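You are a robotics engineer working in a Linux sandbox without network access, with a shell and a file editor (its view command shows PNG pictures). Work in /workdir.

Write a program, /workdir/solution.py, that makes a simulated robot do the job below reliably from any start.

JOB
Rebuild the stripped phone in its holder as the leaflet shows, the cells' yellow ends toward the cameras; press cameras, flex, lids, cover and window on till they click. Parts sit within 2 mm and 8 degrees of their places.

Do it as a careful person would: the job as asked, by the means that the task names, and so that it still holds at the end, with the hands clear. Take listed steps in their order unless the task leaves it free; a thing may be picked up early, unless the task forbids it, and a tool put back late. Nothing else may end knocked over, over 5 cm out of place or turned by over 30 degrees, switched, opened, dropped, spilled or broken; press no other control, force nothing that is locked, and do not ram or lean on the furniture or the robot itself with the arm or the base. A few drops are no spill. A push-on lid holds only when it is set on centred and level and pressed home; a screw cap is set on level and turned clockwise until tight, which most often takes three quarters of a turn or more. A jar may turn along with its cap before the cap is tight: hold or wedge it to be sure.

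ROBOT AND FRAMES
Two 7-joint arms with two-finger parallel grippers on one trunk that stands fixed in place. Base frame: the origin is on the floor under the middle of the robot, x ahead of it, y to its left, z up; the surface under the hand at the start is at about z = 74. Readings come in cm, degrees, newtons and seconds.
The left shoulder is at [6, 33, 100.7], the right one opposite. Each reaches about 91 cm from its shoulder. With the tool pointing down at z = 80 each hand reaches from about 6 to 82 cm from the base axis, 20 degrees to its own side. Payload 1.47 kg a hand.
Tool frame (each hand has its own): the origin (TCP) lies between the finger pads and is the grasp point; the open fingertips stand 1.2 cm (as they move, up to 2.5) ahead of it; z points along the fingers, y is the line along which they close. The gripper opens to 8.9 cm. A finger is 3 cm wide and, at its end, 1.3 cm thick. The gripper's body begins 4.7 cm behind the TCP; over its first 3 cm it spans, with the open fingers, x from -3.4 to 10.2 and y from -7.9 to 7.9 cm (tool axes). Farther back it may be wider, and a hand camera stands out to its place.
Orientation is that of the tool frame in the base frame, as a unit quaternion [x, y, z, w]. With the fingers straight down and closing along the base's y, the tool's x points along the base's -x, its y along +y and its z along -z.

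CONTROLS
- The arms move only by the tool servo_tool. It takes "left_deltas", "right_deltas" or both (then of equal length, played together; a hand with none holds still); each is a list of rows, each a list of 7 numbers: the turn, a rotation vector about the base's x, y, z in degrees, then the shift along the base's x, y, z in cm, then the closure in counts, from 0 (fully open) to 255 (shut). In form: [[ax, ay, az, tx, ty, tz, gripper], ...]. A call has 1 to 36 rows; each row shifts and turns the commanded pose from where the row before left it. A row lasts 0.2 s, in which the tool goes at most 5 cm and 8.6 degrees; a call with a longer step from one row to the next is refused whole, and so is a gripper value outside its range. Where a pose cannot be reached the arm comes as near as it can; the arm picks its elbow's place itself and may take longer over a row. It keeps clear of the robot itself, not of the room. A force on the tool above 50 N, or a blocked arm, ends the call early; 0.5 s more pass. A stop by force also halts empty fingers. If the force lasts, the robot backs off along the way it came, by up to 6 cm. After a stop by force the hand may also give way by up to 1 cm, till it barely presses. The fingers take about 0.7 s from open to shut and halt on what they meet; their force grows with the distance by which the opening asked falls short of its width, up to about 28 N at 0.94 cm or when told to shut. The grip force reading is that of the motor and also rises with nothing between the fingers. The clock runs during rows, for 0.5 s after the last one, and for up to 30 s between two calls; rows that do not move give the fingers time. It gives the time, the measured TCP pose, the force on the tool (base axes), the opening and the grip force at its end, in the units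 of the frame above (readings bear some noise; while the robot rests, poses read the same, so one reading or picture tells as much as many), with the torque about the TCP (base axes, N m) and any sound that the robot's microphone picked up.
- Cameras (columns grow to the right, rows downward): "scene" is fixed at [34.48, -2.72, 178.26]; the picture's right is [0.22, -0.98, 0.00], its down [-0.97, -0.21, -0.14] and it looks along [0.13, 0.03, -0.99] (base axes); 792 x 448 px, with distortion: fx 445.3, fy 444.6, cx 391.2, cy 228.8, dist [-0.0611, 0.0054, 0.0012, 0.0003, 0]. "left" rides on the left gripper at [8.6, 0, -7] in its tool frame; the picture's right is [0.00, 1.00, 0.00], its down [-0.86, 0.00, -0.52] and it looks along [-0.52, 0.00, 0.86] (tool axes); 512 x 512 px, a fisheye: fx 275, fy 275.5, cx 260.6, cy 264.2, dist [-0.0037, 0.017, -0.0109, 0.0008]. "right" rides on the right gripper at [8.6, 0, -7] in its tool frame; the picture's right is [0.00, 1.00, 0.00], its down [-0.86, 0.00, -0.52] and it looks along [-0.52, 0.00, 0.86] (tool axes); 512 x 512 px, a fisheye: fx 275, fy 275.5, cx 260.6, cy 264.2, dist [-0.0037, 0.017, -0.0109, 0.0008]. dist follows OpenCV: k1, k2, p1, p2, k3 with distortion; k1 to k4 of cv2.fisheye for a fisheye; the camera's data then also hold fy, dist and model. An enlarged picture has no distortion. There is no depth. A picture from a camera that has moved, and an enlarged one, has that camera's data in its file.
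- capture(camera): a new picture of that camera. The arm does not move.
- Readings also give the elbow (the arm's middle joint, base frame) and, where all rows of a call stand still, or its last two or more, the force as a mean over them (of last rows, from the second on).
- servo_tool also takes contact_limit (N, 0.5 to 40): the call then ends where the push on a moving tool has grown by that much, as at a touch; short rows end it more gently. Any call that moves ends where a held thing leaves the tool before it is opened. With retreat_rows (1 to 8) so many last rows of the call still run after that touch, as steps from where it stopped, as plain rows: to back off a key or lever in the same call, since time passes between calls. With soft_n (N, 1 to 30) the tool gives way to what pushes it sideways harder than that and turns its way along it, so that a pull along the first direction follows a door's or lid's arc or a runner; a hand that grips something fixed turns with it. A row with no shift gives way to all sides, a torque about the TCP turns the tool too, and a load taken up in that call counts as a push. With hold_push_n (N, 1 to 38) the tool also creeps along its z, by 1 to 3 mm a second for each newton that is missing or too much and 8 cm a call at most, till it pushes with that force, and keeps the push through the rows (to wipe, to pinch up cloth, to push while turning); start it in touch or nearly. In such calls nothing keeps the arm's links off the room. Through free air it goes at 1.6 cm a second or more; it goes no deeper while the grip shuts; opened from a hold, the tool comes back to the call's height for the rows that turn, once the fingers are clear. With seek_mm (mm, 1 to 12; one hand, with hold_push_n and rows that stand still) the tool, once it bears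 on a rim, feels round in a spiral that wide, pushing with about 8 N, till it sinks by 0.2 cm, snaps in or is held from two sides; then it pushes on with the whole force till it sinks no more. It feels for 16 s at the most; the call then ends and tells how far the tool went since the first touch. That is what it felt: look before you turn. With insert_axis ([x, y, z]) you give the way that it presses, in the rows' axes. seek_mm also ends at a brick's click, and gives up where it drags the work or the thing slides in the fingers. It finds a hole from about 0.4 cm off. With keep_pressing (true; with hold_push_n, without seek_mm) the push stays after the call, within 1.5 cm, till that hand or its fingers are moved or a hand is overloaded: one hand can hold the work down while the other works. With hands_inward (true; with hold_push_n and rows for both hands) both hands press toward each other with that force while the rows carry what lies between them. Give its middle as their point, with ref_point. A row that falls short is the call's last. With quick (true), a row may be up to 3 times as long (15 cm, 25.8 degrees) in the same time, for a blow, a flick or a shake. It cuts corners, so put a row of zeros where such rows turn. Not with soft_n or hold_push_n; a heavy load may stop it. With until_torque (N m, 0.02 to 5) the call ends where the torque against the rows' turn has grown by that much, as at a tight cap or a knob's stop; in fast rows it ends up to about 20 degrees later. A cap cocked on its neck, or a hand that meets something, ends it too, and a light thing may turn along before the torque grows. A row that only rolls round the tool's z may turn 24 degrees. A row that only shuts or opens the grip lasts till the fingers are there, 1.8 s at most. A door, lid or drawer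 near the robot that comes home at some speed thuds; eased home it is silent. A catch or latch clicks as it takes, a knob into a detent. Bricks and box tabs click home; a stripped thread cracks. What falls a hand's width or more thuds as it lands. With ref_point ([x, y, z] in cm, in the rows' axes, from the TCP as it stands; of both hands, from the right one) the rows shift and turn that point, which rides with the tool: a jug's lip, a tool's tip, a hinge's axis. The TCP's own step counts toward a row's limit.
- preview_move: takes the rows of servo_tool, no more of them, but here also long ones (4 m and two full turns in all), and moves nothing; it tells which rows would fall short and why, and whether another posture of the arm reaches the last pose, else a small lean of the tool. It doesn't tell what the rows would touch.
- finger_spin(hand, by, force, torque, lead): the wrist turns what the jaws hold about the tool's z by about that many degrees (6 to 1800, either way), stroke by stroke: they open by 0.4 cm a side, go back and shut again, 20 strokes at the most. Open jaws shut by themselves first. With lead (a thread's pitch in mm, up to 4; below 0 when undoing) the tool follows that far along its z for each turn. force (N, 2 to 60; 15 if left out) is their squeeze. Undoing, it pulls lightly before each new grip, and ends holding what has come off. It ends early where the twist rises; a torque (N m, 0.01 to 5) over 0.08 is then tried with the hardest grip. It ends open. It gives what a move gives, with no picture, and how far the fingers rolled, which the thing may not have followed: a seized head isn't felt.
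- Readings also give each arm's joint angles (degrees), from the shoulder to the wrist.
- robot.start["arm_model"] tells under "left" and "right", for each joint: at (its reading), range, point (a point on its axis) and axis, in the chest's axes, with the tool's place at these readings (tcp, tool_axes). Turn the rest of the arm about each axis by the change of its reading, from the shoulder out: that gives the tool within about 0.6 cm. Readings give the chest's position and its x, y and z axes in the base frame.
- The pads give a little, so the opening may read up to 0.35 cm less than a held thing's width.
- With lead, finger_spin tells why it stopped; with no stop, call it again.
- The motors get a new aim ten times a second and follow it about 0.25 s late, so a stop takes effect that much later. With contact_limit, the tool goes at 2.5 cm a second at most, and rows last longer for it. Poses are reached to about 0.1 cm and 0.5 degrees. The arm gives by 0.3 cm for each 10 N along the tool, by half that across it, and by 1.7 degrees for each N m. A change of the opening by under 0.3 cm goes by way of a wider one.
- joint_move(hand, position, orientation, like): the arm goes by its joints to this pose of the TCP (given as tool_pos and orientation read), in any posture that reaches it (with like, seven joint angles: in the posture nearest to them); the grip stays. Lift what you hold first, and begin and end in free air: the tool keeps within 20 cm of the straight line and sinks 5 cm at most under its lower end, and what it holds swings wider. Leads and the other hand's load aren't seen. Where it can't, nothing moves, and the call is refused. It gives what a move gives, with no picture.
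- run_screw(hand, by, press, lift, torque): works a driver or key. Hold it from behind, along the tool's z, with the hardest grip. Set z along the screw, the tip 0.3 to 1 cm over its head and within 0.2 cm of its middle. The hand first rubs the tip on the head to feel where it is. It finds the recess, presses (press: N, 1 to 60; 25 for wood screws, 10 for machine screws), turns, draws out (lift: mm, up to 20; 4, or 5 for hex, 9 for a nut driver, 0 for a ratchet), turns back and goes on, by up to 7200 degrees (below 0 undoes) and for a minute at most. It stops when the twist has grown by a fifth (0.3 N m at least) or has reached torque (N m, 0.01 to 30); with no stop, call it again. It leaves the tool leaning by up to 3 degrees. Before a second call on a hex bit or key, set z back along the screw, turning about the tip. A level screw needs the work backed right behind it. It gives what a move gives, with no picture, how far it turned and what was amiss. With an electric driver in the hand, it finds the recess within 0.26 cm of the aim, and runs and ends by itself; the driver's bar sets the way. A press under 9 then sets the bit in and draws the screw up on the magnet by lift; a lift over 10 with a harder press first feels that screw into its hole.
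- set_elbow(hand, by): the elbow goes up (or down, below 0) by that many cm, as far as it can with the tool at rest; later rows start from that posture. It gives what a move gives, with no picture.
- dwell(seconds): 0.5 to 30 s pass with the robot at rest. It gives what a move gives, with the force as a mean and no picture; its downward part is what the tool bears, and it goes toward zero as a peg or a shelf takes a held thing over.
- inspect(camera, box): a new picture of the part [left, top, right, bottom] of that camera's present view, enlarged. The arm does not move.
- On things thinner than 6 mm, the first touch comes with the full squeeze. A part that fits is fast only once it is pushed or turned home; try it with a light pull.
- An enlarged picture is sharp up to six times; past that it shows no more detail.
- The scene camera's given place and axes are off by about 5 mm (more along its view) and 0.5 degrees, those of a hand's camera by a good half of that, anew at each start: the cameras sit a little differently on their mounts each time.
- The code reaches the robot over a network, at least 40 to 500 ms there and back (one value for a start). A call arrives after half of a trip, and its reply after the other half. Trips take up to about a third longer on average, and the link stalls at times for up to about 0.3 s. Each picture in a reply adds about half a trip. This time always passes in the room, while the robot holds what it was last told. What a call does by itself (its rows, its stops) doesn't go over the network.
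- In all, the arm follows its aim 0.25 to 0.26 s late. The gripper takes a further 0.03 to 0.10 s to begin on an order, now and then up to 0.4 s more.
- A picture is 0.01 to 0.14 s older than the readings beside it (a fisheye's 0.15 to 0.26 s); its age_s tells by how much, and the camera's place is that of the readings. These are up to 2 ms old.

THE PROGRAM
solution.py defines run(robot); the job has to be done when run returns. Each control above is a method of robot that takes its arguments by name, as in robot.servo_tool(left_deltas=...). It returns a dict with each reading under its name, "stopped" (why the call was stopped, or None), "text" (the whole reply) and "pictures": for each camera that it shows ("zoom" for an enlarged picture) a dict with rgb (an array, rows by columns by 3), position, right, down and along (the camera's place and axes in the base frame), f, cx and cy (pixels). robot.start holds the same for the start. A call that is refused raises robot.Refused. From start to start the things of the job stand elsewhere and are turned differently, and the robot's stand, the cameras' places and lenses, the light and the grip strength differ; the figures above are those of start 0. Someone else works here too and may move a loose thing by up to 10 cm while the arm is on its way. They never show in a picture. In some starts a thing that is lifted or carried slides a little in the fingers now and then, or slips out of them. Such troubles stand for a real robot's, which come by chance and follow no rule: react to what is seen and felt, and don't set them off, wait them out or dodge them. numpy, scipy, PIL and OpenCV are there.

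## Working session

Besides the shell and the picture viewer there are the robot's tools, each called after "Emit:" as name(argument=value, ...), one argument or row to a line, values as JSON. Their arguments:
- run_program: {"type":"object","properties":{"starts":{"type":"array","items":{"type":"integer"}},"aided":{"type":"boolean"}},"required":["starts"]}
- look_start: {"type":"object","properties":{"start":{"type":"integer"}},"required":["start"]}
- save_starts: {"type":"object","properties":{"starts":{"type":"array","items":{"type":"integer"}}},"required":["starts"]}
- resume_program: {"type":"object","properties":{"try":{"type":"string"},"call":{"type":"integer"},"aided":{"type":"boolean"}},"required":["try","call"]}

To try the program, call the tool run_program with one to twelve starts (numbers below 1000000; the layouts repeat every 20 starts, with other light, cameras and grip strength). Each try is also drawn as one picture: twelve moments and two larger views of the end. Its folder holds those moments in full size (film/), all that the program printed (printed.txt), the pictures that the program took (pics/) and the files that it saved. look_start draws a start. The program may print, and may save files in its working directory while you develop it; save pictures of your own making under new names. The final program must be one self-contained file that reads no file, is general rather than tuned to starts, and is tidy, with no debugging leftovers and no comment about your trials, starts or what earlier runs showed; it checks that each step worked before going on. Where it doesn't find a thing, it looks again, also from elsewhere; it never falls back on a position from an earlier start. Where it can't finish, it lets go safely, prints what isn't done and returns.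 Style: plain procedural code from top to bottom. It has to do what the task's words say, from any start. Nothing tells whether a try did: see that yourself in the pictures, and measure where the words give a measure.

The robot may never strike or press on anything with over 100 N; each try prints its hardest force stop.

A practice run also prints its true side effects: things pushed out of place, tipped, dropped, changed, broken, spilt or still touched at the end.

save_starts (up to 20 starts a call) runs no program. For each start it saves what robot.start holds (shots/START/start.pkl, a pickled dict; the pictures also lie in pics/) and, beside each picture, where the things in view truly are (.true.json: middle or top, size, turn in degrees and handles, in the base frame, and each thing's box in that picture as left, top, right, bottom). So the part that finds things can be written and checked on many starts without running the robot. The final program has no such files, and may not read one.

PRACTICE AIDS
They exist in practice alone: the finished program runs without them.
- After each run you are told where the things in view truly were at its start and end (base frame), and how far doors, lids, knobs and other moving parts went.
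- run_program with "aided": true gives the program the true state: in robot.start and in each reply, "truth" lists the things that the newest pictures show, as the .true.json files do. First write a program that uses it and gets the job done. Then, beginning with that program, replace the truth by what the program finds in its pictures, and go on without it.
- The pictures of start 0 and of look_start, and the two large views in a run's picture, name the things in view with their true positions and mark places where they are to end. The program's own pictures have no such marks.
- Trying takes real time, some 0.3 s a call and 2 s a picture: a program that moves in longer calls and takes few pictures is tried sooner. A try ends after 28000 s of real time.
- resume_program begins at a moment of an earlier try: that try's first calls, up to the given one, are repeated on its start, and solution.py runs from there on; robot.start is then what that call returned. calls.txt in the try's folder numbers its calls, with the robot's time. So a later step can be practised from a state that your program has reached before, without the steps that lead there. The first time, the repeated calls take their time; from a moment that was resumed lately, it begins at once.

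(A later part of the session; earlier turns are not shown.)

View /workdir/tmp/scenes0.png

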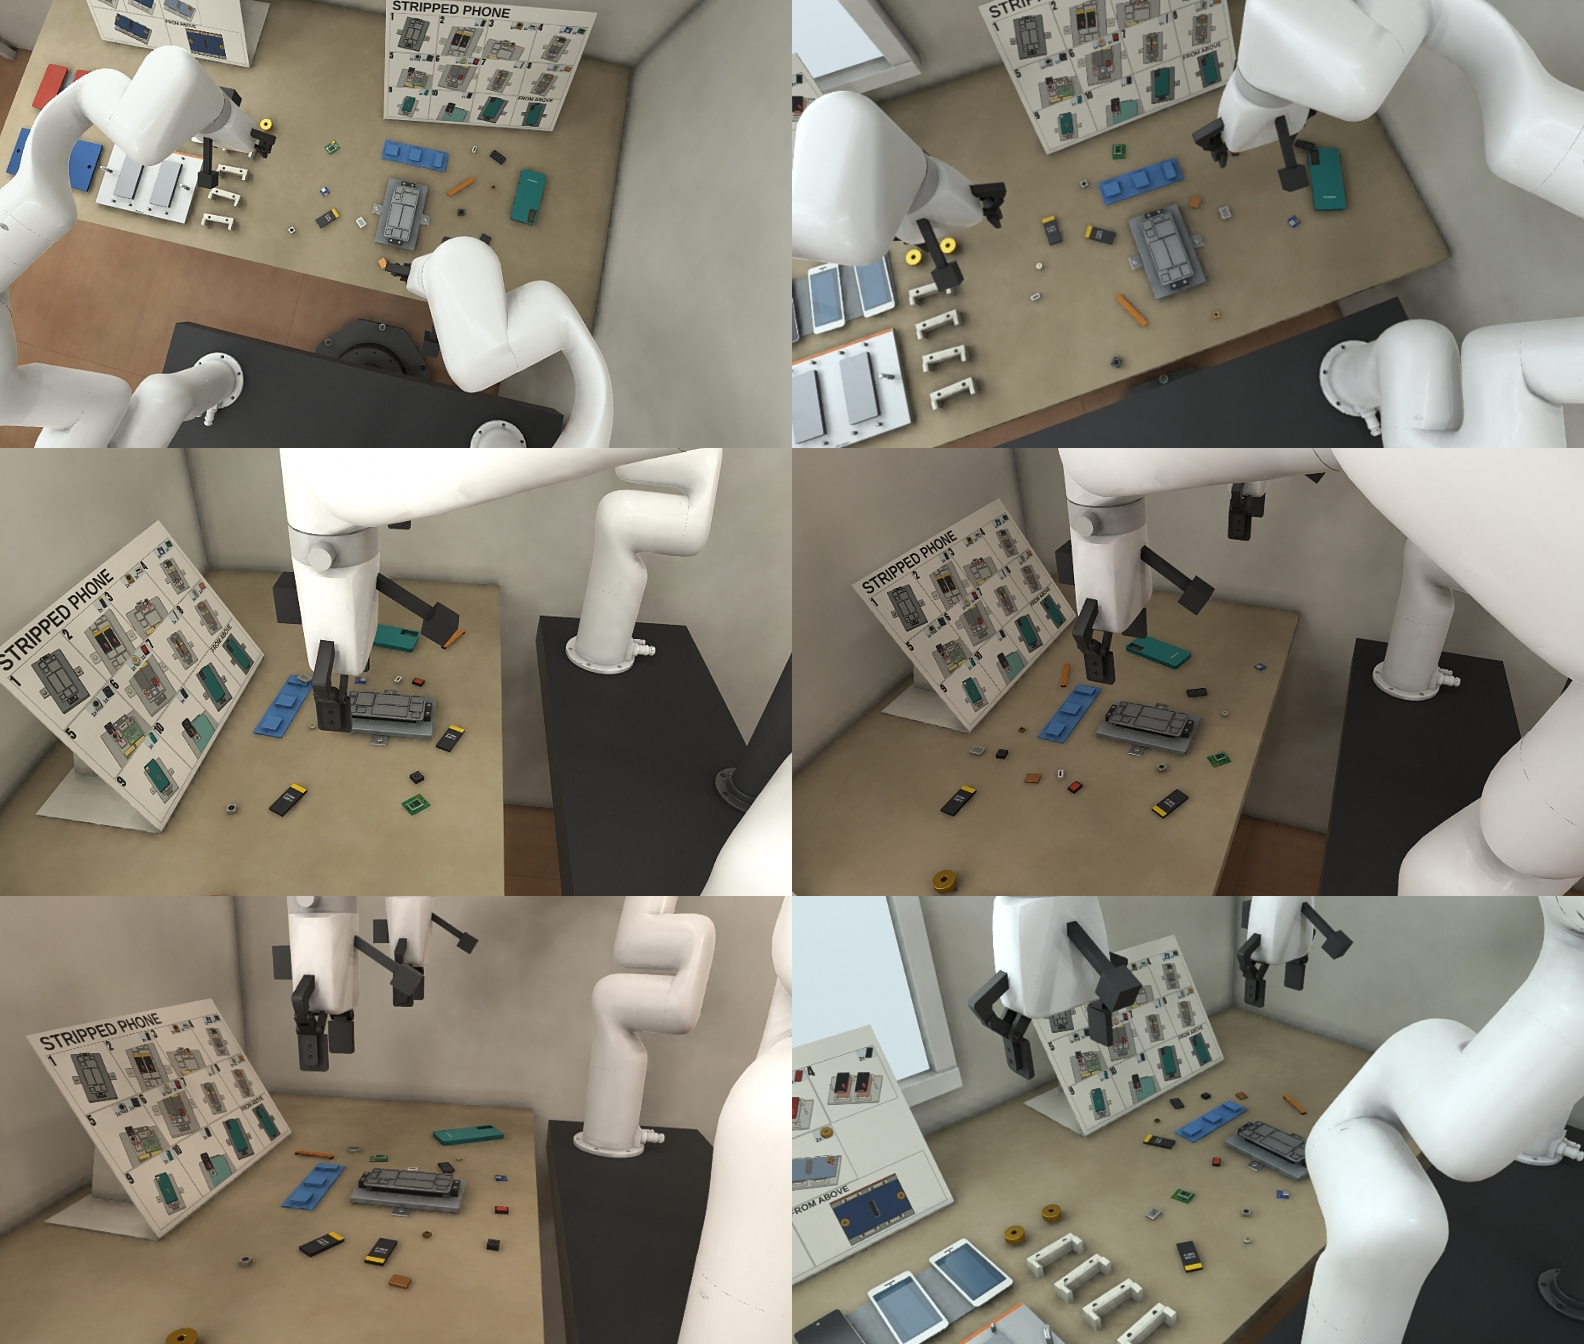

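```bash
cd /workdir; cat > lib0.py <<'EOF'
import numpy as np, cv2, json, pickle, time
from scipy.spatial.transform import Rotation as Rot

DOWN = np.array([[-1.,0,0],[0,1,0],[0,0,-1]])
def Rz(d): return Rot.from_euler('z',d,degrees=True).as_matrix()
def Ry(d): return Rot.from_euler('y',d,degrees=True).as_matrix()
def Rx(d): return Rot.from_euler('x',d,degrees=True).as_matrix()
class Arm:
    def __init__(s,robot,hand,r):
        s.robot=robot; s.hand=hand; s.r=r
        s.p=np.array(r[hand+'_tool_pos'],float); s.R=Rot.from_quat(r[hand+'_orientation']).as_matrix(); s.g=0
    def meas(s,r=None):
        r=r or s.r
        return np.array(r[s.hand+'_tool_pos'],float), Rot.from_quat(r[s.hand+'_orientation']).as_matrix()
    def rows(s,p,R,g,step=4.0,ang=8.0,extra=0):
        rv=Rot.from_matrix(R@s.R.T).as_rotvec(degrees=True); d=np.array(p,float)-s.p
        n=max(1,int(np.ceil(max(np.linalg.norm(d)/step,np.linalg.norm(rv)/ang))))
        return [list(rv/n)+list(d/n)+[g] for _ in range(n)]+[[0]*6+[g]]*extra
    def go(s,p=None,R=None,g=None,step=4.0,ang=8.0,extra=0,**kw):
        p=s.p if p is None else np.array(p,float); R=s.R if R is None else R; g=s.g if g is None else g
        rows=s.rows(p,R,g,step,ang,extra)
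        for i in range(0,len(rows),36):
            s.r=s.robot.servo_tool(**{s.hand+'_deltas':rows[i:i+36]},**kw)
            if s.r['stopped']: break
        s.g=g
        if s.r['stopped']:
            print('STOP',s.r['stopped']); s.p,s.R=s.meas()
        else: s.p,s.R=p.copy(),R.copy()
        return s.r
EOF
cat > ex1.py <<'EOF'
def run(robot):
    r=robot.start
    print([k for k in r], [a for a in dir(robot) if not a.startswith('_')])
    print(r.get('arm_model'))
    print(r.get('truth'))
    A=Arm(robot,'right',r)
    r=A.go([62,-10,100],Ry(-20)@DOWN)
    print(r['text'], list(r['pictures']))
    r=robot.capture(camera='right')
    print(r['text'], list(r['pictures']))
    for box in ([128,128,384,384],):
        r=robot.inspect(camera='right',box=box)
        print(r['text'], {k:(v if k!='rgb' else v.shape) for k,v in r['pictures']['zoom'].items()})
    r=A.go([55,-5,88],DOWN)
    r=robot.capture(camera='right')
    r=robot.inspect(camera='right',box=[160,60,360,300])
    print(r['text'], {k:(v if k!='rgb' else v.shape) for k,v in r['pictures']['zoom'].items()})
    r=robot.inspect(camera='right',box=[220,160,300,240])
    print(r['text'], {k:(v if k!='rgb' else v.shape) for k,v in r['pictures']['zoom'].items()})
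    print(r.get('truth'))
EOF
cat lib0.py ex1.py > solution.py
```

```text
(no output)
```

Emit:
run_program(
  starts=[0],
  aided=true,
)

```text
start 0: the program ran to its end; ended at 5 s after 7 calls; force stops 0; side effects: none; picture: runs/003_start0/film.png
truly, at the start (base frame, cm): battery cell middle [50.4, -20.3, 74.3], turned 76.0 degrees; battery cell middle [48.6, 17.2, 74.3], turned -134.0 degrees; earpiece middle [73.3, -13.8, 74.3], turned -9.0 degrees; main board middle [66.1, 20.4, 74.3], turned 138.0 degrees; usb board middle [54.8, 19.4, 74.3], turned 140.0 degrees; loudspeaker middle [40.8, 0.5, 74.3], turned 135.0 degrees; vibration motor middle [43.1, -14.0, 74.3], turned 133.0 degrees; front camera middle [65.0, -20.2, 74.3], turned 32.0 degrees; wide camera middle [57.1, -13.8, 74.4], turned -172.0 degrees; zoom camera middle [43.9, 24.8, 74.4], turned 138.0 degrees; flex bridge middle [63.3, -12.5, 74.3], turned 46.0 degrees; copper shield lid middle [41.0, 1.7, 74.6], turned -139.0 degrees; speaker lid middle [49.4, 9.0, 74.2], turned 138.0 degrees; teal back cover middle [64.4, -28.9, 74.5], turned 87.0 degrees; camera window middle [72.6, -19.9, 74.2], turned 155.0 degrees; end guide middle [54.2, 42.5, 75.1], turned -88.0 degrees
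truly, at the end (base frame, cm): battery cell middle [50.4, -20.3, 74.3], turned 76.0 degrees; battery cell middle [48.6, 17.2, 74.3], turned -134.0 degrees; earpiece middle [73.3, -13.8, 74.3], turned -9.0 degrees; main board middle [66.1, 20.4, 74.3], turned 138.0 degrees; usb board middle [54.8, 19.4, 74.3], turned 140.0 degrees; loudspeaker middle [40.8, 0.5, 74.3], turned 135.0 degrees; vibration motor middle [43.1, -14.0, 74.3], turned 133.0 degrees; front camera middle [65.0, -20.2, 74.3], turned 32.0 degrees; wide camera middle [57.1, -13.8, 74.4], turned -172.0 degrees; zoom camera middle [43.9, 24.8, 74.4], turned 138.0 degrees; flex bridge middle [63.3, -12.5, 74.3], turned 46.0 degrees; copper shield lid middle [41.0, 1.7, 74.6], turned -139.0 degrees; speaker lid middle [49.4, 9.0, 74.2], turned 138.0 degrees; teal back cover middle [64.4, -28.9, 74.5], turned 87.0 degrees; camera window middle [72.6, -19.9, 74.2], turned 155.0 degrees; parts rest middle [68.5, 0.0, 74.5], turned -90.0 degrees
': 448.5, 'age_s': 0.217, 'rgb': (512, 512, 3)}
5.95 times; it has an f, cx and cy of its own {'position': array([46.21, -4.83, 95.12]), 'right': array([1.e-03, 1.e+00, 9.e-04]), 'down': array([ 0.8554, -0.0014,  0.5181]), 'along': array([ 5.181e-01,  2.000e-04, -8.554e-01]), 'f': 1637.2, 'cx': 259.7, 'cy': 655.8, 'age_s': 0.195, 'rgb': (512, 512, 3)}
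[{'name': 'battery cell', 'centre': [50.4, -20.3, 74.3], 'size': [2.4, 5.4, 0.6], 'yaw': 76.0, 'tilt': 0, 'foot_top_z': [74.0, 74.5]}, {'name': 'battery cell', 'centre': [48.6, 17.2, 74.3], 'size': [2.4, 5.4, 0.6], 'yaw': -134.0, 'tilt': 0, 'foot_top_z': [74.0, 74.5]}, {'name': 'earpiece', 'centre': [73.3, -13.8, 74.3], 'size': [1.6, 0.8, 0.5], 'yaw': -9.0, 'tilt': 0, 'foot_top_z': [74.0, 74.5]}, {'name': 'main board', 'centre': [66.1, 20.4, 74.3], 'size': [3.2, 2.6, 0.6], 'yaw': 138.0, 'tilt': 0, 'foot_top_z': [74.0, 74.5]}, {'name': 'usb board', 'centre': [54.8, 19.4, 74.3], 'size': [1.9, 1.9, 0.6], 'yaw': 140.0, 'tilt': 0, 'foot_top_z': [74.0, 74.5]}, {'name': 'loudspeaker', 'centre': [40.8, 0.5, 74.3], 'size': [1.4, 1.9, 0.5], 'yaw': 135.0, 'tilt': 0, 'foot_top_z': [74.0, 74.5]}, {'name': 'vibration motor', 'centre': [43.1, -14.0, 74.3], 'size': [1.1, 1.1, 0.5], 'yaw': 133.0, 'tilt': 0, 'foot_top_z': [74.0, 74.5]}, {'name': 'front camera', 'centre': [65.0, -20.2, 74.3], 'size': [0.9, 0.9, 0.5], 'yaw': 32.0, 'tilt': 0, 'foot_top_z': [74.0, 74.5]}, {'name': 'wide camera', 'centre': [57.1, -13.8, 74.4], 'size': [1.5, 1.5, 0.7], 'yaw': -172.0, 'tilt': 0, 'foot_top_z': [74.0, 74.7]}, {'name': 'zoom camera', 'centre': [43.9, 24.8, 74.4], 'size': [1.2, 1.2, 0.7], 'yaw': 138.0, 'tilt': 0, 'foot_top_z': [74.0, 74.7]}, {'name': 'flex bridge', 'centre': [63.3, -12.5, 74.3], 'size': [1.0, 7.4, 0.6], 'yaw': 46.0, 'tilt': 0, 'foot_top_z': [74.0, 74.5]}, {'name': 'copper shield lid', 'centre': [41.0, 1.7, 74.6], 'size': [2.2, 1.7, 0.5], 'yaw': -139.0, 'tilt': 16, 'foot_top_z': [74.0, 75.2]}, {'name': 'speaker lid', 'centre': [49.4, 9.0, 74.2], 'size': [1.7, 2.2, 0.4], 'yaw': 138.0, 'tilt': 0, 'foot_top_z': [74.0, 74.4]}, {'name': 'teal back cover', 'centre': [64.4, -28.9, 74.5], 'size':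 [5.9, 12.8, 1.0], 'yaw': 87.0, 'tilt': 0, 'foot_top_z': [74.0, 75.0]}, {'name': 'camera window', 'centre': [72.6, -19.9, 74.2], 'size': [2.1, 3.8, 0.4], 'yaw': 155.0, 'tilt': 0, 'foot_top_z': [74.0, 74.4]}, {'name': 'parts rest', 'centre': [68.5, 0.0, 74.5], 'size': [16.0, 5.0, 1.1], 'yaw': -90.0, 'tilt': 0, 'foot_top_z': [74.0, 75.1]}]
```

```bash
cd /workdir; cut -c1-2500 runs/003_start0/printed.txt | head -80; ls runs/003_start0 runs/003_start0/pics; cat runs/003_start0/calls.txt | cut -c1-300
```

```text
['stopped', 'text', 't', 'left_tool_pos', 'left_orientation', 'left_wrist_force', 'left_torque', 'left_width', 'left_finger_force', 'left_joint angles', 'left_elbow', 'right_tool_pos', 'right_orientation', 'right_wrist_force', 'right_torque', 'right_width', 'right_finger_force', 'right_joint angles', 'right_elbow', 'chest position', 'chest axes', 'truth', 'pictures', 'arm_model'] ['Refused', 'start']
{'left': {'at': [105.69, -34.32, -85.19, 104.33, -34.7, 80.85, -152.16], 'range': [[-175.0, 175.0], [-116.0, 118.0], [-175.0, 175.0], [-3.0, 181.0], [-175.0, 175.0], [-95.0, 178.0], [-175.0, 175.0]], 'point': [[6.0, 33.0, 0.0], [6.0, 33.0, 0.0], [10.47, 48.9, 24.2], [15.41, 47.14, 24.45], [48.28, 34.81, 25.3], [48.28, 34.81, 25.3], [55.01, 31.27, 15.61]], 'axis': [[0.0, 0.0, -1.0], [0.9627, -0.2705, 0.0], [-0.1525, -0.5428, -0.8259], [0.3032, 0.7697, -0.5618], [-0.8736, 0.46, 0.1587], [0.466, 0.8848, 0.0002], [-0.0003, -0.0001, 1.0]], 'slides': [False, False, False, False, False, False, False], 'tcp': [55.01, 31.27, 0.63], 'tool_axes': [[-1.0, -0.0011, -0.0003], [-0.0011, 1.0, 0.0001], [0.0003, 0.0001, -1.0]]}, 'right': {'at': [45.74, -15.51, -7.8, 114.59, -2.12, 80.78, -141.42], 'range': [[-175.0, 175.0], [-116.0, 118.0], [-175.0, 175.0], [-3.0, 181.0], [-175.0, 175.0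], [-95.0, 178.0], [-175.0, 175.0]], 'point': [[6.0, -33.0, 0.0], [6.0, -33.0, 0.0], [0.53, -38.61, 28.23], [4.54, -35.52, 29.62], [32.12, -13.9, 31.79], [32.12, -13.9, 31.79], [38.07, -9.16, 22.09]], 'axis': [[0.0, 0.0, 1.0], [-0.7162, 0.6979, 0.0], [-0.1866, -0.1915, 0.9636], [-0.6183, 0.7851, 0.0363], [0.7719, 0.6153, -0.16], [-0.6233, 0.7819, -0.0001], [0.0003, 0.0001, -1.0]], 'slides': [False, False, False, False, False, False, False], 'tcp': [38.07, -9.16, 7.11], 'tool_axes': [[-1.0, 0.0003, -0.0003], [0.0003, 1.0, 0.0001], [0.0003, 0.0001, -1.0]]}}
[{'name': 'battery cell', 'centre': [50.4, -20.3, 74.3], 'size': [2.4, 5.4, 0.6], 'yaw': 76.0, 'tilt': 0, 'foot_top_z': [74.0, 74.5]}, {'name': 'battery cell', 'centre': [48.6, 17.2, 74.3], 'size': [2.4, 5.4, 0.6], 'yaw': -134.0, 'tilt': 0, 'foot_top_z': [74.0, 74.5]}, {'name': 'earpiece', 'centre': [73.3, -13.8, 74.3], 'size': [1.6, 0.8, 0.5], 'yaw': -9.0, 'tilt': 0, 'foot_top_z': [74.0, 74.5]}, {'name': 'main board', 'centre': [66.1, 20.4, 74.3], 'size': [3.2, 2.6, 0.6], 'yaw': 138.0, 'tilt': 0, 'foot_top_z': [74.0, 74.5]}, {'name': 'usb board', 'centre': [54.8, 19.4, 74.3], 'size': [1.9, 1.9, 0.6], 'yaw': 140.0, 'tilt': 0, 'foot_top_z': [74.0, 74.5]}, {'name': 'loudspeaker', 'centre': [40.8, 0.5, 74.3], 'size': [1.4, 1.9, 0.5], 'yaw': 135.0, 'tilt': 0, 'foot_top_z': [74.0, 74.5]}, {'name': 'vibration motor', 'centre': [43.1, -14.0, 74.3], 'size': [1.1, 1.1, 0.5], 'yaw': 133.0, 'tilt': 0, 'foot_top_z': [74.0, 74.5]}, {'name': 'front camera', 'centre': [65.0, -20.2, 74.3], 'size': [0.9, 0.9, 0.5], 'yaw': 32.0, 'tilt': 0, 'foot_top_z': [74.0, 74.5]}, {'name': 'wide camera', 'centre': [57.1, -13.8, 74.4], 'size': [1.5, 1.5, 0.7], 'yaw': -172.0, 'tilt': 0, 'foot_top_z': [74.0, 74.7]}, {'name': 'zoom camera', 'centre': [43.9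, 24.8, 74.4], 'size': [1.2, 1.2, 0.7], 'yaw': 138.0, 'tilt': 0, 'foot_top_z': [74.0, 74.7]}, {'name': 'flex bridge', 'centre': [63.3, -12.5, 74.3], 'size': [1.0, 7.4, 0.6], 'yaw': 46.0, 'tilt': 0, 'foot_top_z': [74.0, 74.5]}, {'name': 'copper shield lid', 'centre': [41.0, 1.7, 74.6], 'size': [2.2, 1.7, 0.5], 'yaw': -139.0, 'tilt': 16, 'foot_top_z': [74.0, 75.2]}, {'name': 'speaker lid', 'centre': [49.4, 9.0, 74.2], 'size': [1.7, 2.2, 0.4], 'yaw': 138.0, 'tilt': 0, 'foot_top_z': [74.0, 74.4]}, {'name': 'teal back cover', 'centre': [64.4, -28.9, 74.5], 'size': [5.9, 12.8, 1.0], 'yaw': 87.0, 'tilt': 0, 'foot_top_z': [74.0, 75.0]}, {'name': 'camera window', 'centre': [72.6, -19.9, 74.2], 'size': [2.1, 3.8, 0.4], 'yaw': 155.0, 'tilt': 0, 'foot_top_z': [74.0, 74.4]}, {'name': 'end guide', 'centre': [54.2, 42.5, 75.1], 'size': [7.4, 2.8, 2.2], 'yaw': -88.0, 'tilt': 0, 'foot_top_z': [74.0, 76.2]}]
t: 2.2
left_tool_pos: [54.94, 31.32, 101.41]
left_orientation: [-0.001, 1.0, 0.0, 0.0]
left_wrist_force: [0.0, 0.1, -0.6]
left_torque: [0.03, -0.02, -0.01]
left_width: 8.88
left_finger_force: 0.1
left_joint angles: [105.7, -34.3, -85.2, 104.4, -34.7, 80.8, -152.2]
left_elbow: [15.23, 47.04, 125.13]
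right_tool_pos: [61.98, -10.08, 100.03]
right_orientation: [0.0, 0.985, -0.003, 0.172]
right_wrist_force: [0.4, 0.5, -0.1]
right_torque: [-0.04, 0.03, -0.01]
right_width: 8.89
right_finger_force: 0.2
right_joint angles: [37.1, 12.5, -13.5, 102.3, -7.2, 47.8, -151.6]
right_elbow: [15.95, -27.21, 128.29]
right joints allow a turn about the tool's z of: [360.0, -20.0]
chest position: [-0.02, -0.07, 100.59]
chest axes: [[1.0, 0.0, 0.0001], [0.0, 1.0, 0.0], [-0.0001, 0.0, 1.0]] []
taken ['right']
1.68 times; it has an f, cx and cy of its own {'position': array([ 51.53,  -9.91, 103.68]), 'right': array([ 0.    ,  1.    , -0.0041]), 'down': array([0.629 , 0.0031, 0.7774]), 'along': array([ 0.7774, -0.0026, -0.629 ]), 'f': 463.3, 'cx': 266.7, 'cy': 275.0, 'age_s': 0.198, 'rgb': (512, 512, 3)}
1.68 times; it has an f, cx and cy of its own {'position': array([46.21, -4.83, 95.11]), 'right': array([1.2e-03, 1.0e+00, 9.0e-04]), 'down': array([ 0.8555, -0.0015,  0.5179]), 'along': array([ 5.179e-01,  1.000e-04, -8.555e-01]), 'f': 462.5, 'cx': 257.2, 'cy': 448.5, 'age_s': 0.217, 'rgb': (512, 512, 3)}
5.95 times; it has an f, cx and cy of its own {'position': array([46.21, -4.83, 95.12]), 'right': array([1.e-03, 1.e+00, 9.e-04]), 'down': array([ 0.8554, -0.0014,  0.5181]), 'along': array([ 5.181e-01,  2.000e-04, -8.554e-01]), 'f': 1637.2, 'cx': 259.7, 'cy': 655.8, 'age_s': 0.195, 'rgb': (512, 512, 3)}
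[{'name': 'battery cell', 'centre': [50.4, -20.3, 74.3], 'size': [2.4, 5.4, 0.6], 'yaw': 76.0, 'tilt': 0, 'foot_top_z': [74.0, 74.5]}, {'name': 'battery cell', 'centre': [48.6, 17.2, 74.3], 'size': [2.4, 5.4, 0.6], 'yaw': -134.0, 'tilt': 0, 'foot_top_z': [74.0, 74.5]}, {'name': 'earpiece', 'centre': [73.3, -13.8, 74.3], 'size': [1.6, 0.8, 0.5], 'yaw': -9.0, 'tilt': 0, 'foot_top_z': [74.0, 74.5]}, {'name': 'main board', 'centre': [66.1, 20.4, 74.3], 'size': [3.2, 2.6, 0.6], 'yaw': 138.0, 'tilt': 0, 'foot_top_z': [74.0, 74.5]}, {'name': 'usb board', 'centre': [54.8, 19.4, 74.3], 'size': [1.9, 1.9, 0.6], 'yaw': 140.0, 'tilt': 0, 'foot_top_z': [74.0, 74.5]}, {'name': 'loudspeaker', 'centre': [40.8, 0.5, 74.3], 'size': [1.4, 1.9, 0.5], 'yaw': 135.0, 'tilt': 0, 'foot_top_z': [74.0, 74.5]}, {'name': 'vibration motor', 'centre': [43.1, -14.0, 74.3], 'size': [1.1, 1.1, 0.5], 'yaw': 133.0, 'tilt': 0, 'foot_top_z': [74.0, 74.5]}, {'name': 'front camera', 'centre': [65.0, -20.2, 74.3], 'size': [0.9, 0.9, 0.5], 'yaw': 32.0, 'tilt': 0, 'foot_top_z': [74.0, 74.5]}, {'name': 'wide camera', 'centre': [57.1, -13.8, 74.4], 'size': [1.5, 1.5, 0.7], 'yaw': -172.0, 'tilt': 0, 'foot_top_z': [74.0, 74.7]}, {'name': 'zoom camera', 'centre': [43.9, 24.8, 74.4], 'size': [1.2, 1.2, 0.7], 'yaw': 138.0, 'tilt': 0, 'foot_top_z': [74.0, 74.7]}, {'name': 'flex bridge', 'centre': [63.3, -12.5, 74.3], 'size': [1.0, 7.4, 0.6], 'yaw': 46.0, 'tilt': 0, 'foot_top_z': [74.0, 74.5]}, {'name': 'copper shield lid', 'centre': [41.0, 1.7, 74.6], 'size': [2.2, 1.7, 0.5], 'yaw': -139.0, 'tilt': 16, 'foot_top_z': [74.0, 75.2]}, {'name': 'speaker lid', 'centre': [49.4, 9.0, 74.2], 'size': [1.7, 2.2, 0.4], 'yaw': 138.0, 'tilt': 0, 'foot_top_z': [74.0, 74.4]}, {'name': 'teal back cover', 'centre': [64.4, -28.9, 74.5], 'size':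 [5.9, 12.8, 1.0], 'yaw': 87.0, 'tilt': 0, 'foot_top_z': [74.0, 75.0]}, {'name': 'camera window', 'centre': [72.6, -19.9, 74.2], 'size': [2.1, 3.8, 0.4], 'yaw': 155.0, 'tilt': 0, 'foot_top_z': [74.0, 74.4]}, {'name': 'parts rest', 'centre': [68.5, 0.0, 74.5], 'size': [16.0, 5.0, 1.1], 'yaw': -90.0, 'tilt': 0, 'foot_top_z': [74.0, 75.1]}]
runs/003_start0:
calls.txt
film
film.png
pics
printed.txt
solution.py

runs/003_start0/pics:
000_left.json
000_left.png
000_right.json
000_right.png
000_scene.json
000_scene.png
002_right.json
002_right.png
003_zoom.json
003_zoom.png
005_right.json
005_right.png
006_zoom.json
006_zoom.png
007_zoom.json
007_zoom.png
1 2.2 s servo_tool
2 2.4 s capture
3 2.7 s inspect
4 4.3 s servo_tool
5 4.5 s capture
6 4.8 s inspect
7 5.1 s inspect
```

View /workdir/runs/003_start0/film.png

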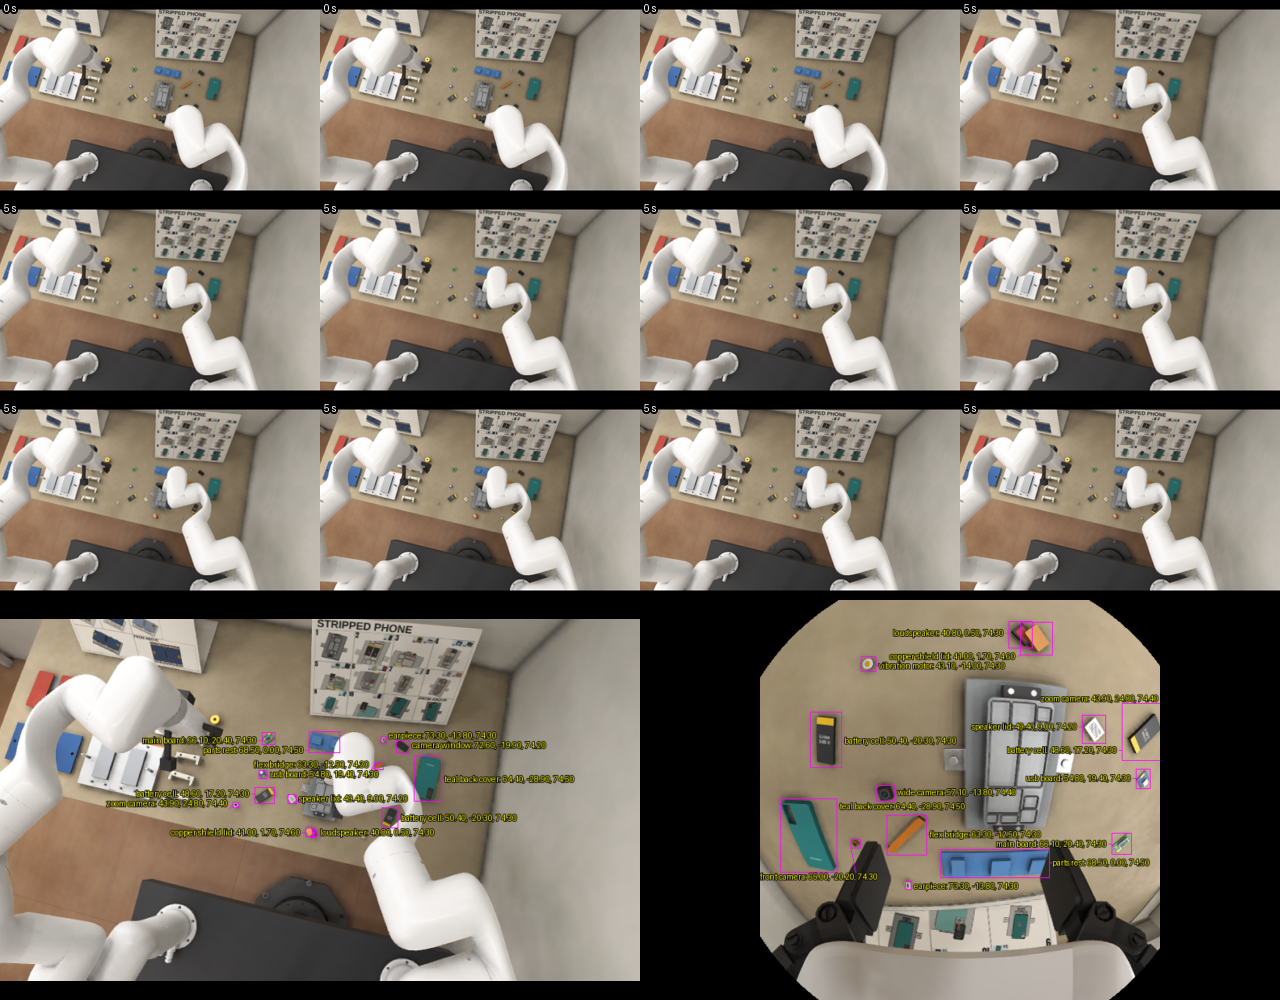

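```bash
cd /workdir; cat > mont.py <<'EOF'
import sys,cv2,numpy as np
# usage: mont.py out cols [r] files...
out=sys.argv[1]; cols=int(sys.argv[2]); fs=sys.argv[3:]
rot=False
if fs[0]=='r': rot=True; fs=fs[1:]
ims=[]
for f in fs:
    im=cv2.imread(f)
    if rot: im=im[::-1,::-1].copy()
    cv2.putText(im,f.split('/')[-1][:-4],(3,14),0,0.45,(0,255,255),1)
    ims.append(im)
h=max(i.shape[0] for i in ims); w=max(i.shape[1] for i in ims)
ims=[cv2.copyMakeBorder(i,0,h-i.shape[0],0,w-i.shape[1],0) for i in ims]
while len(ims)%cols: ims.append(np.zeros_like(ims[0]))
cv2.imwrite(out,np.vstack([np.hstack(ims[i:i+cols]) for i in range(0,len(ims),cols)]))
EOF
P=runs/003_start0/pics; python3 mont.py tmp/m.png 3 r $P/002_right.png $P/003_zoom.png $P/005_right.png $P/006_zoom.png $P/007_zoom.png
```

```text
(no output)
```

View /workdir/tmp/m.png

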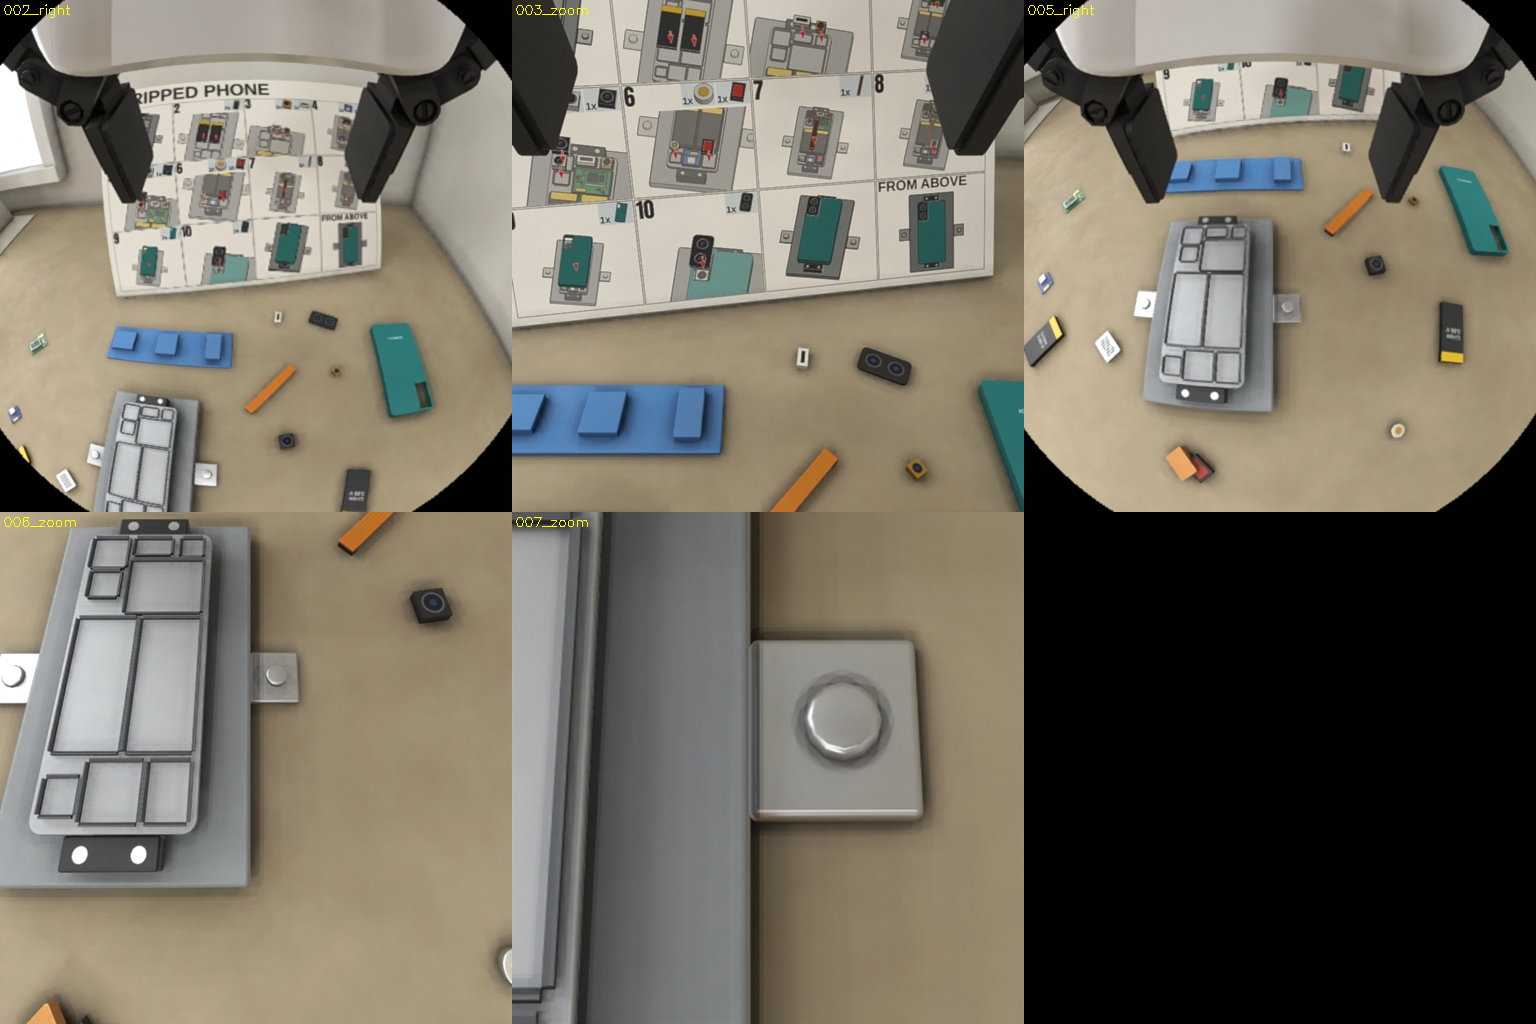

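```bash
cd /workdir; cat >> lib0.py <<'EOF'
CAMP=np.array([8.6,0,-7.]); 
def project(pic,P):
    P=np.atleast_2d(P)-np.asarray(pic['position'])
    c=np.stack([P@pic['right'],P@pic['down'],P@pic['along']],-1)
    if pic.get('model')=='fisheye':
        r=np.hypot(c[:,0],c[:,1])+1e-12; th=np.arctan2(r,c[:,2]); k=pic['dist']
        td=th*(1+k[0]*th**2+k[1]*th**4+k[2]*th**6+k[3]*th**8)
        return np.stack([pic['cx']+pic['f']*td*c[:,0]/r,pic['cy']+pic['fy']*td*c[:,1]/r],-1)
    return np.stack([pic['cx']+pic['f']*c[:,0]/c[:,2],pic['cy']+pic['f']*c[:,1]/c[:,2]],-1)
def zoom_at(robot,hand,pic,P,half):
    u=project(pic,P)[0]
    box=[int(max(0,u[0]-half)),int(max(0,u[1]-half)),int(min(511,u[0]+half)),int(min(511,u[1]+half))]
    return robot.inspect(camera=hand,box=box)
EOF
cat > ex2.py <<'EOF'
def run(robot):
    r=robot.start
    A=Arm(robot,'right',r)
    L=Arm(robot,'left',r)
    for y in (-3,-20):
      for z,x in ((103,70),(95,67)):
        r=A.go([x,y,z],Ry(-45)@DOWN)
        r=robot.capture(camera='right')
        for b in ([130,100,260,230],[250,100,380,230],[130,180,260,310],[250,180,380,310]):
            robot.inspect(camera='right',box=b)
EOF
cat lib0.py ex2.py > solution.py
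```

```text
(no output)
```

Emit:
run_program(
  starts=[0],
)

```text
start 0: the program ran to its end; ended at 15 s after 24 calls; force stops 0; side effects: none; picture: runs/004_start0/film.png
truly, at the start (base frame, cm): battery cell middle [50.4, -20.3, 74.3], turned 76.0 degrees; battery cell middle [48.6, 17.2, 74.3], turned -134.0 degrees; earpiece middle [73.3, -13.8, 74.3], turned -9.0 degrees; main board middle [66.1, 20.4, 74.3], turned 138.0 degrees; usb board middle [54.8, 19.4, 74.3], turned 140.0 degrees; loudspeaker middle [40.8, 0.5, 74.3], turned 135.0 degrees; vibration motor middle [43.1, -14.0, 74.3], turned 133.0 degrees; front camera middle [65.0, -20.2, 74.3], turned 32.0 degrees; wide camera middle [57.1, -13.8, 74.4], turned -172.0 degrees; zoom camera middle [43.9, 24.8, 74.4], turned 138.0 degrees; flex bridge middle [63.3, -12.5, 74.3], turned 46.0 degrees; copper shield lid middle [41.0, 1.7, 74.6], turned -139.0 degrees; speaker lid middle [49.4, 9.0, 74.2], turned 138.0 degrees; teal back cover middle [64.4, -28.9, 74.5], turned 87.0 degrees; camera window middle [72.6, -19.9, 74.2], turned 155.0 degrees; end guide middle [54.2, 42.5, 75.1], turned -88.0 degrees
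truly, at the end (base frame, cm): battery cell middle [50.4, -20.3, 74.3], turned 76.0 degrees; battery cell middle [48.6, 17.2, 74.3], turned -134.0 degrees; earpiece middle [73.3, -13.8, 74.3], turned -9.0 degrees; main board middle [66.1, 20.4, 74.3], turned 138.0 degrees; usb board middle [54.8, 19.4, 74.3], turned 140.0 degrees; loudspeaker middle [40.8, 0.5, 74.3], turned 135.0 degrees; vibration motor middle [43.1, -14.0, 74.3], turned 133.0 degrees; front camera middle [65.0, -20.2, 74.3], turned 32.0 degrees; wide camera middle [57.1, -13.8, 74.4], turned -172.0 degrees; zoom camera middle [43.9, 24.8, 74.4], turned 138.0 degrees; flex bridge middle [63.3, -12.5, 74.3], turned 46.0 degrees; copper shield lid middle [41.0, 1.7, 74.6], turned -139.0 degrees; speaker lid middle [49.4, 9.0, 74.2], turned 138.0 degrees; teal back cover middle [64.4, -28.9, 74.5], turned 87.0 degrees; camera window middle [72.6, -19.9, 74.2], turned 155.0 degrees; phone leaflet middle [88.7, -9.7, 87.3], turned -82.0 degrees
```

```bash
cd /workdir; P=runs/004_start0/pics; ls $P/*right.png;  python3 mont.py tmp/m.png 2 r $P/002_right.png $P/008_right.png $P/014_right.png $P/020_right.png
```

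```text
runs/004_start0/pics/000_right.png
runs/004_start0/pics/002_right.png
runs/004_start0/pics/009_right.png
runs/004_start0/pics/015_right.png
runs/004_start0/pics/022_right.png[ WARN:0@0.023] global loadsave.cpp:275 findDecoder imread_('runs/004_start0/pics/008_right.png'): can't open/read file: check file path/integrity
Traceback (most recent call last):
  File "/workdir/mont.py", line 9, in <module>
    if rot: im=im[::-1,::-1].copy()
               ~~^^^^^^^^^^^
TypeError: 'NoneType' object is not subscriptable
```

View /workdir/tmp/m.png

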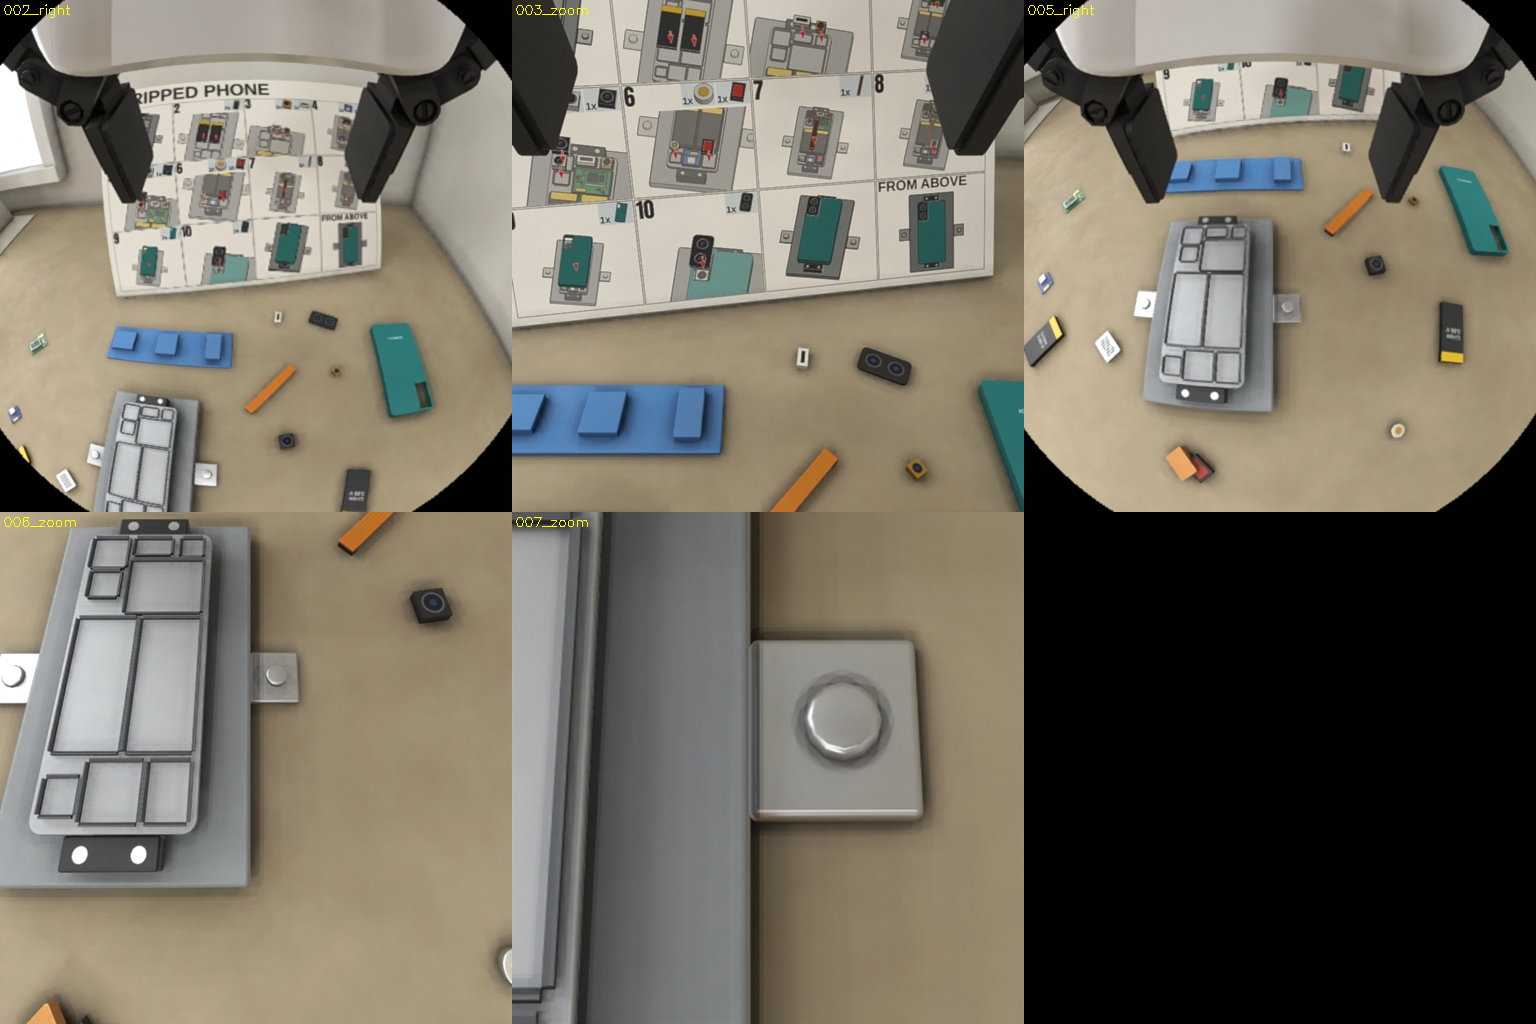

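```bash
cd /workdir; P=runs/004_start0/pics; ls $P/*.png | tr '\n' ' ';  python3 mont.py tmp/m.png 2 r $P/002_right.png $P/009_right.png $P/015_right.png $P/022_right.png
```

```text
runs/004_start0/pics/000_left.png runs/004_start0/pics/000_right.png runs/004_start0/pics/000_scene.png runs/004_start0/pics/002_right.png runs/004_start0/pics/003_zoom.png runs/004_start0/pics/004_zoom.png runs/004_start0/pics/005_zoom.png runs/004_start0/pics/006_zoom.png runs/004_start0/pics/009_right.png runs/004_start0/pics/010_zoom.png runs/004_start0/pics/011_zoom.png runs/004_start0/pics/012_zoom.png runs/004_start0/pics/013_zoom.png runs/004_start0/pics/015_right.png runs/004_start0/pics/016_zoom.png runs/004_start0/pics/017_zoom.png runs/004_start0/pics/018_zoom.png runs/004_start0/pics/019_zoom.png runs/004_start0/pics/022_right.png runs/004_start0/pics/023_zoom.png runs/004_start0/pics/024_zoom.png runs/004_start0/pics/025_zoom.png runs/004_start0/pics/026_zoom.png 
```

View /workdir/tmp/m.png

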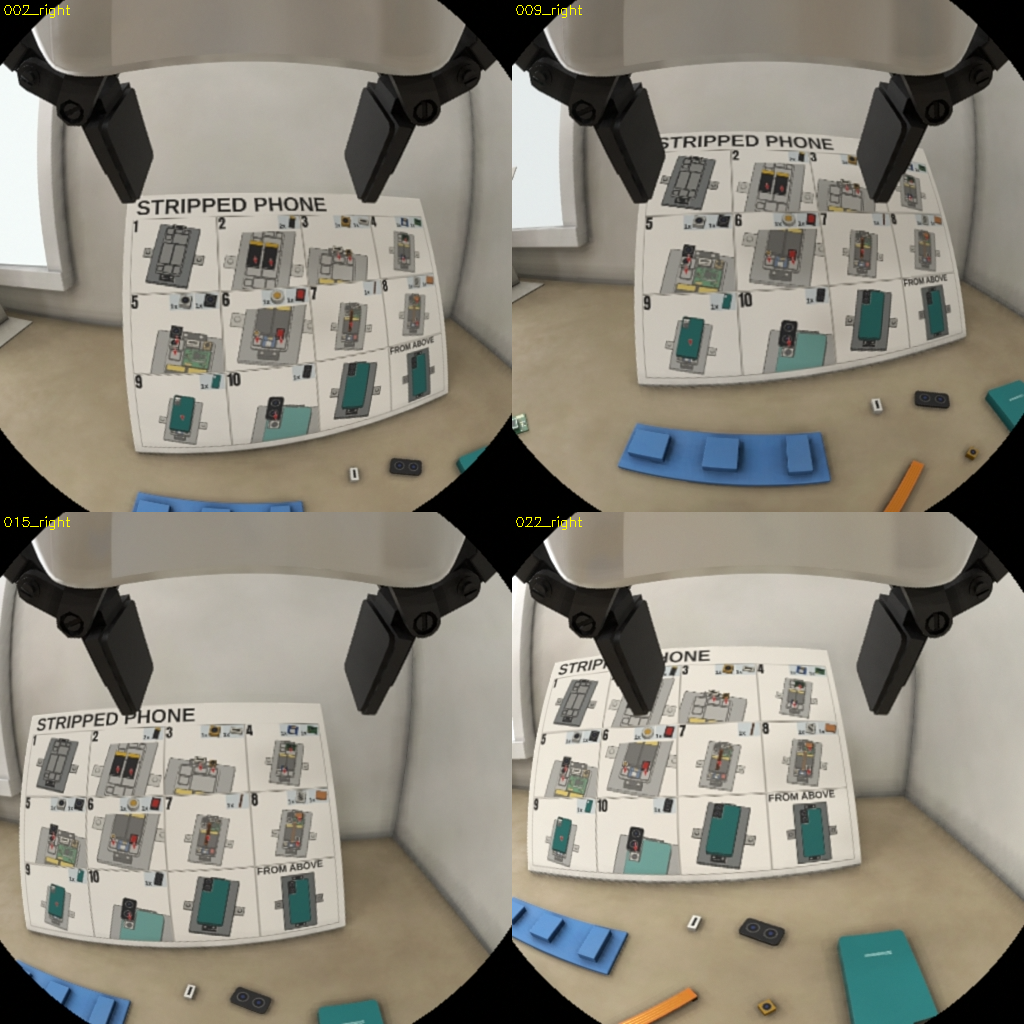

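```bash
cd /workdir; cat > ex2.py <<'EOF'
def run(robot):
    r=robot.start
    A=Arm(robot,'right',r)
    def zz(bs):
        for (x0,x1,y0,y1) in bs:
            robot.inspect(camera='right',box=[511-x1,511-y1,511-x0,511-y0])
    A.go([70,-3,103],Ry(-45)@DOWN,extra=2)
    zz([(130,220,210,295),(218,308,210,295),(128,225,290,375),(222,315,285,372),(132,232,370,450),(228,322,362,445)])
    A.go([70,-20,103],Ry(-45)@DOWN,extra=2)
    zz([(162,245,210,290),(245,330,210,290),(165,252,280,360),(250,338,278,358),(168,256,355,435),(255,342,348,428)])
    A.go([60,-15,95],DOWN)
    L=Arm(robot,'left',r)
    L.go([45,45,101])
    T=[t for t in robot.start['truth'] if t['name'] not in('end guide',)]
    for t in T:
        c=np.array(t['centre'])
        big=max(t['size'])
        h=6 if big<8 else 12
        A.go([c[0]+3,c[1],74+h+3],DOWN,extra=1)
        pic=robot.capture(camera='right')['pictures']['right']
        d=np.linalg.norm(c-pic['position'])
        zoom_at(robot,'right',pic,c,max(40,big*0.65/d*275))
        print(t['name'])
EOF
cat lib0.py ex2.py > solution.py
```

```text
(no output)
```

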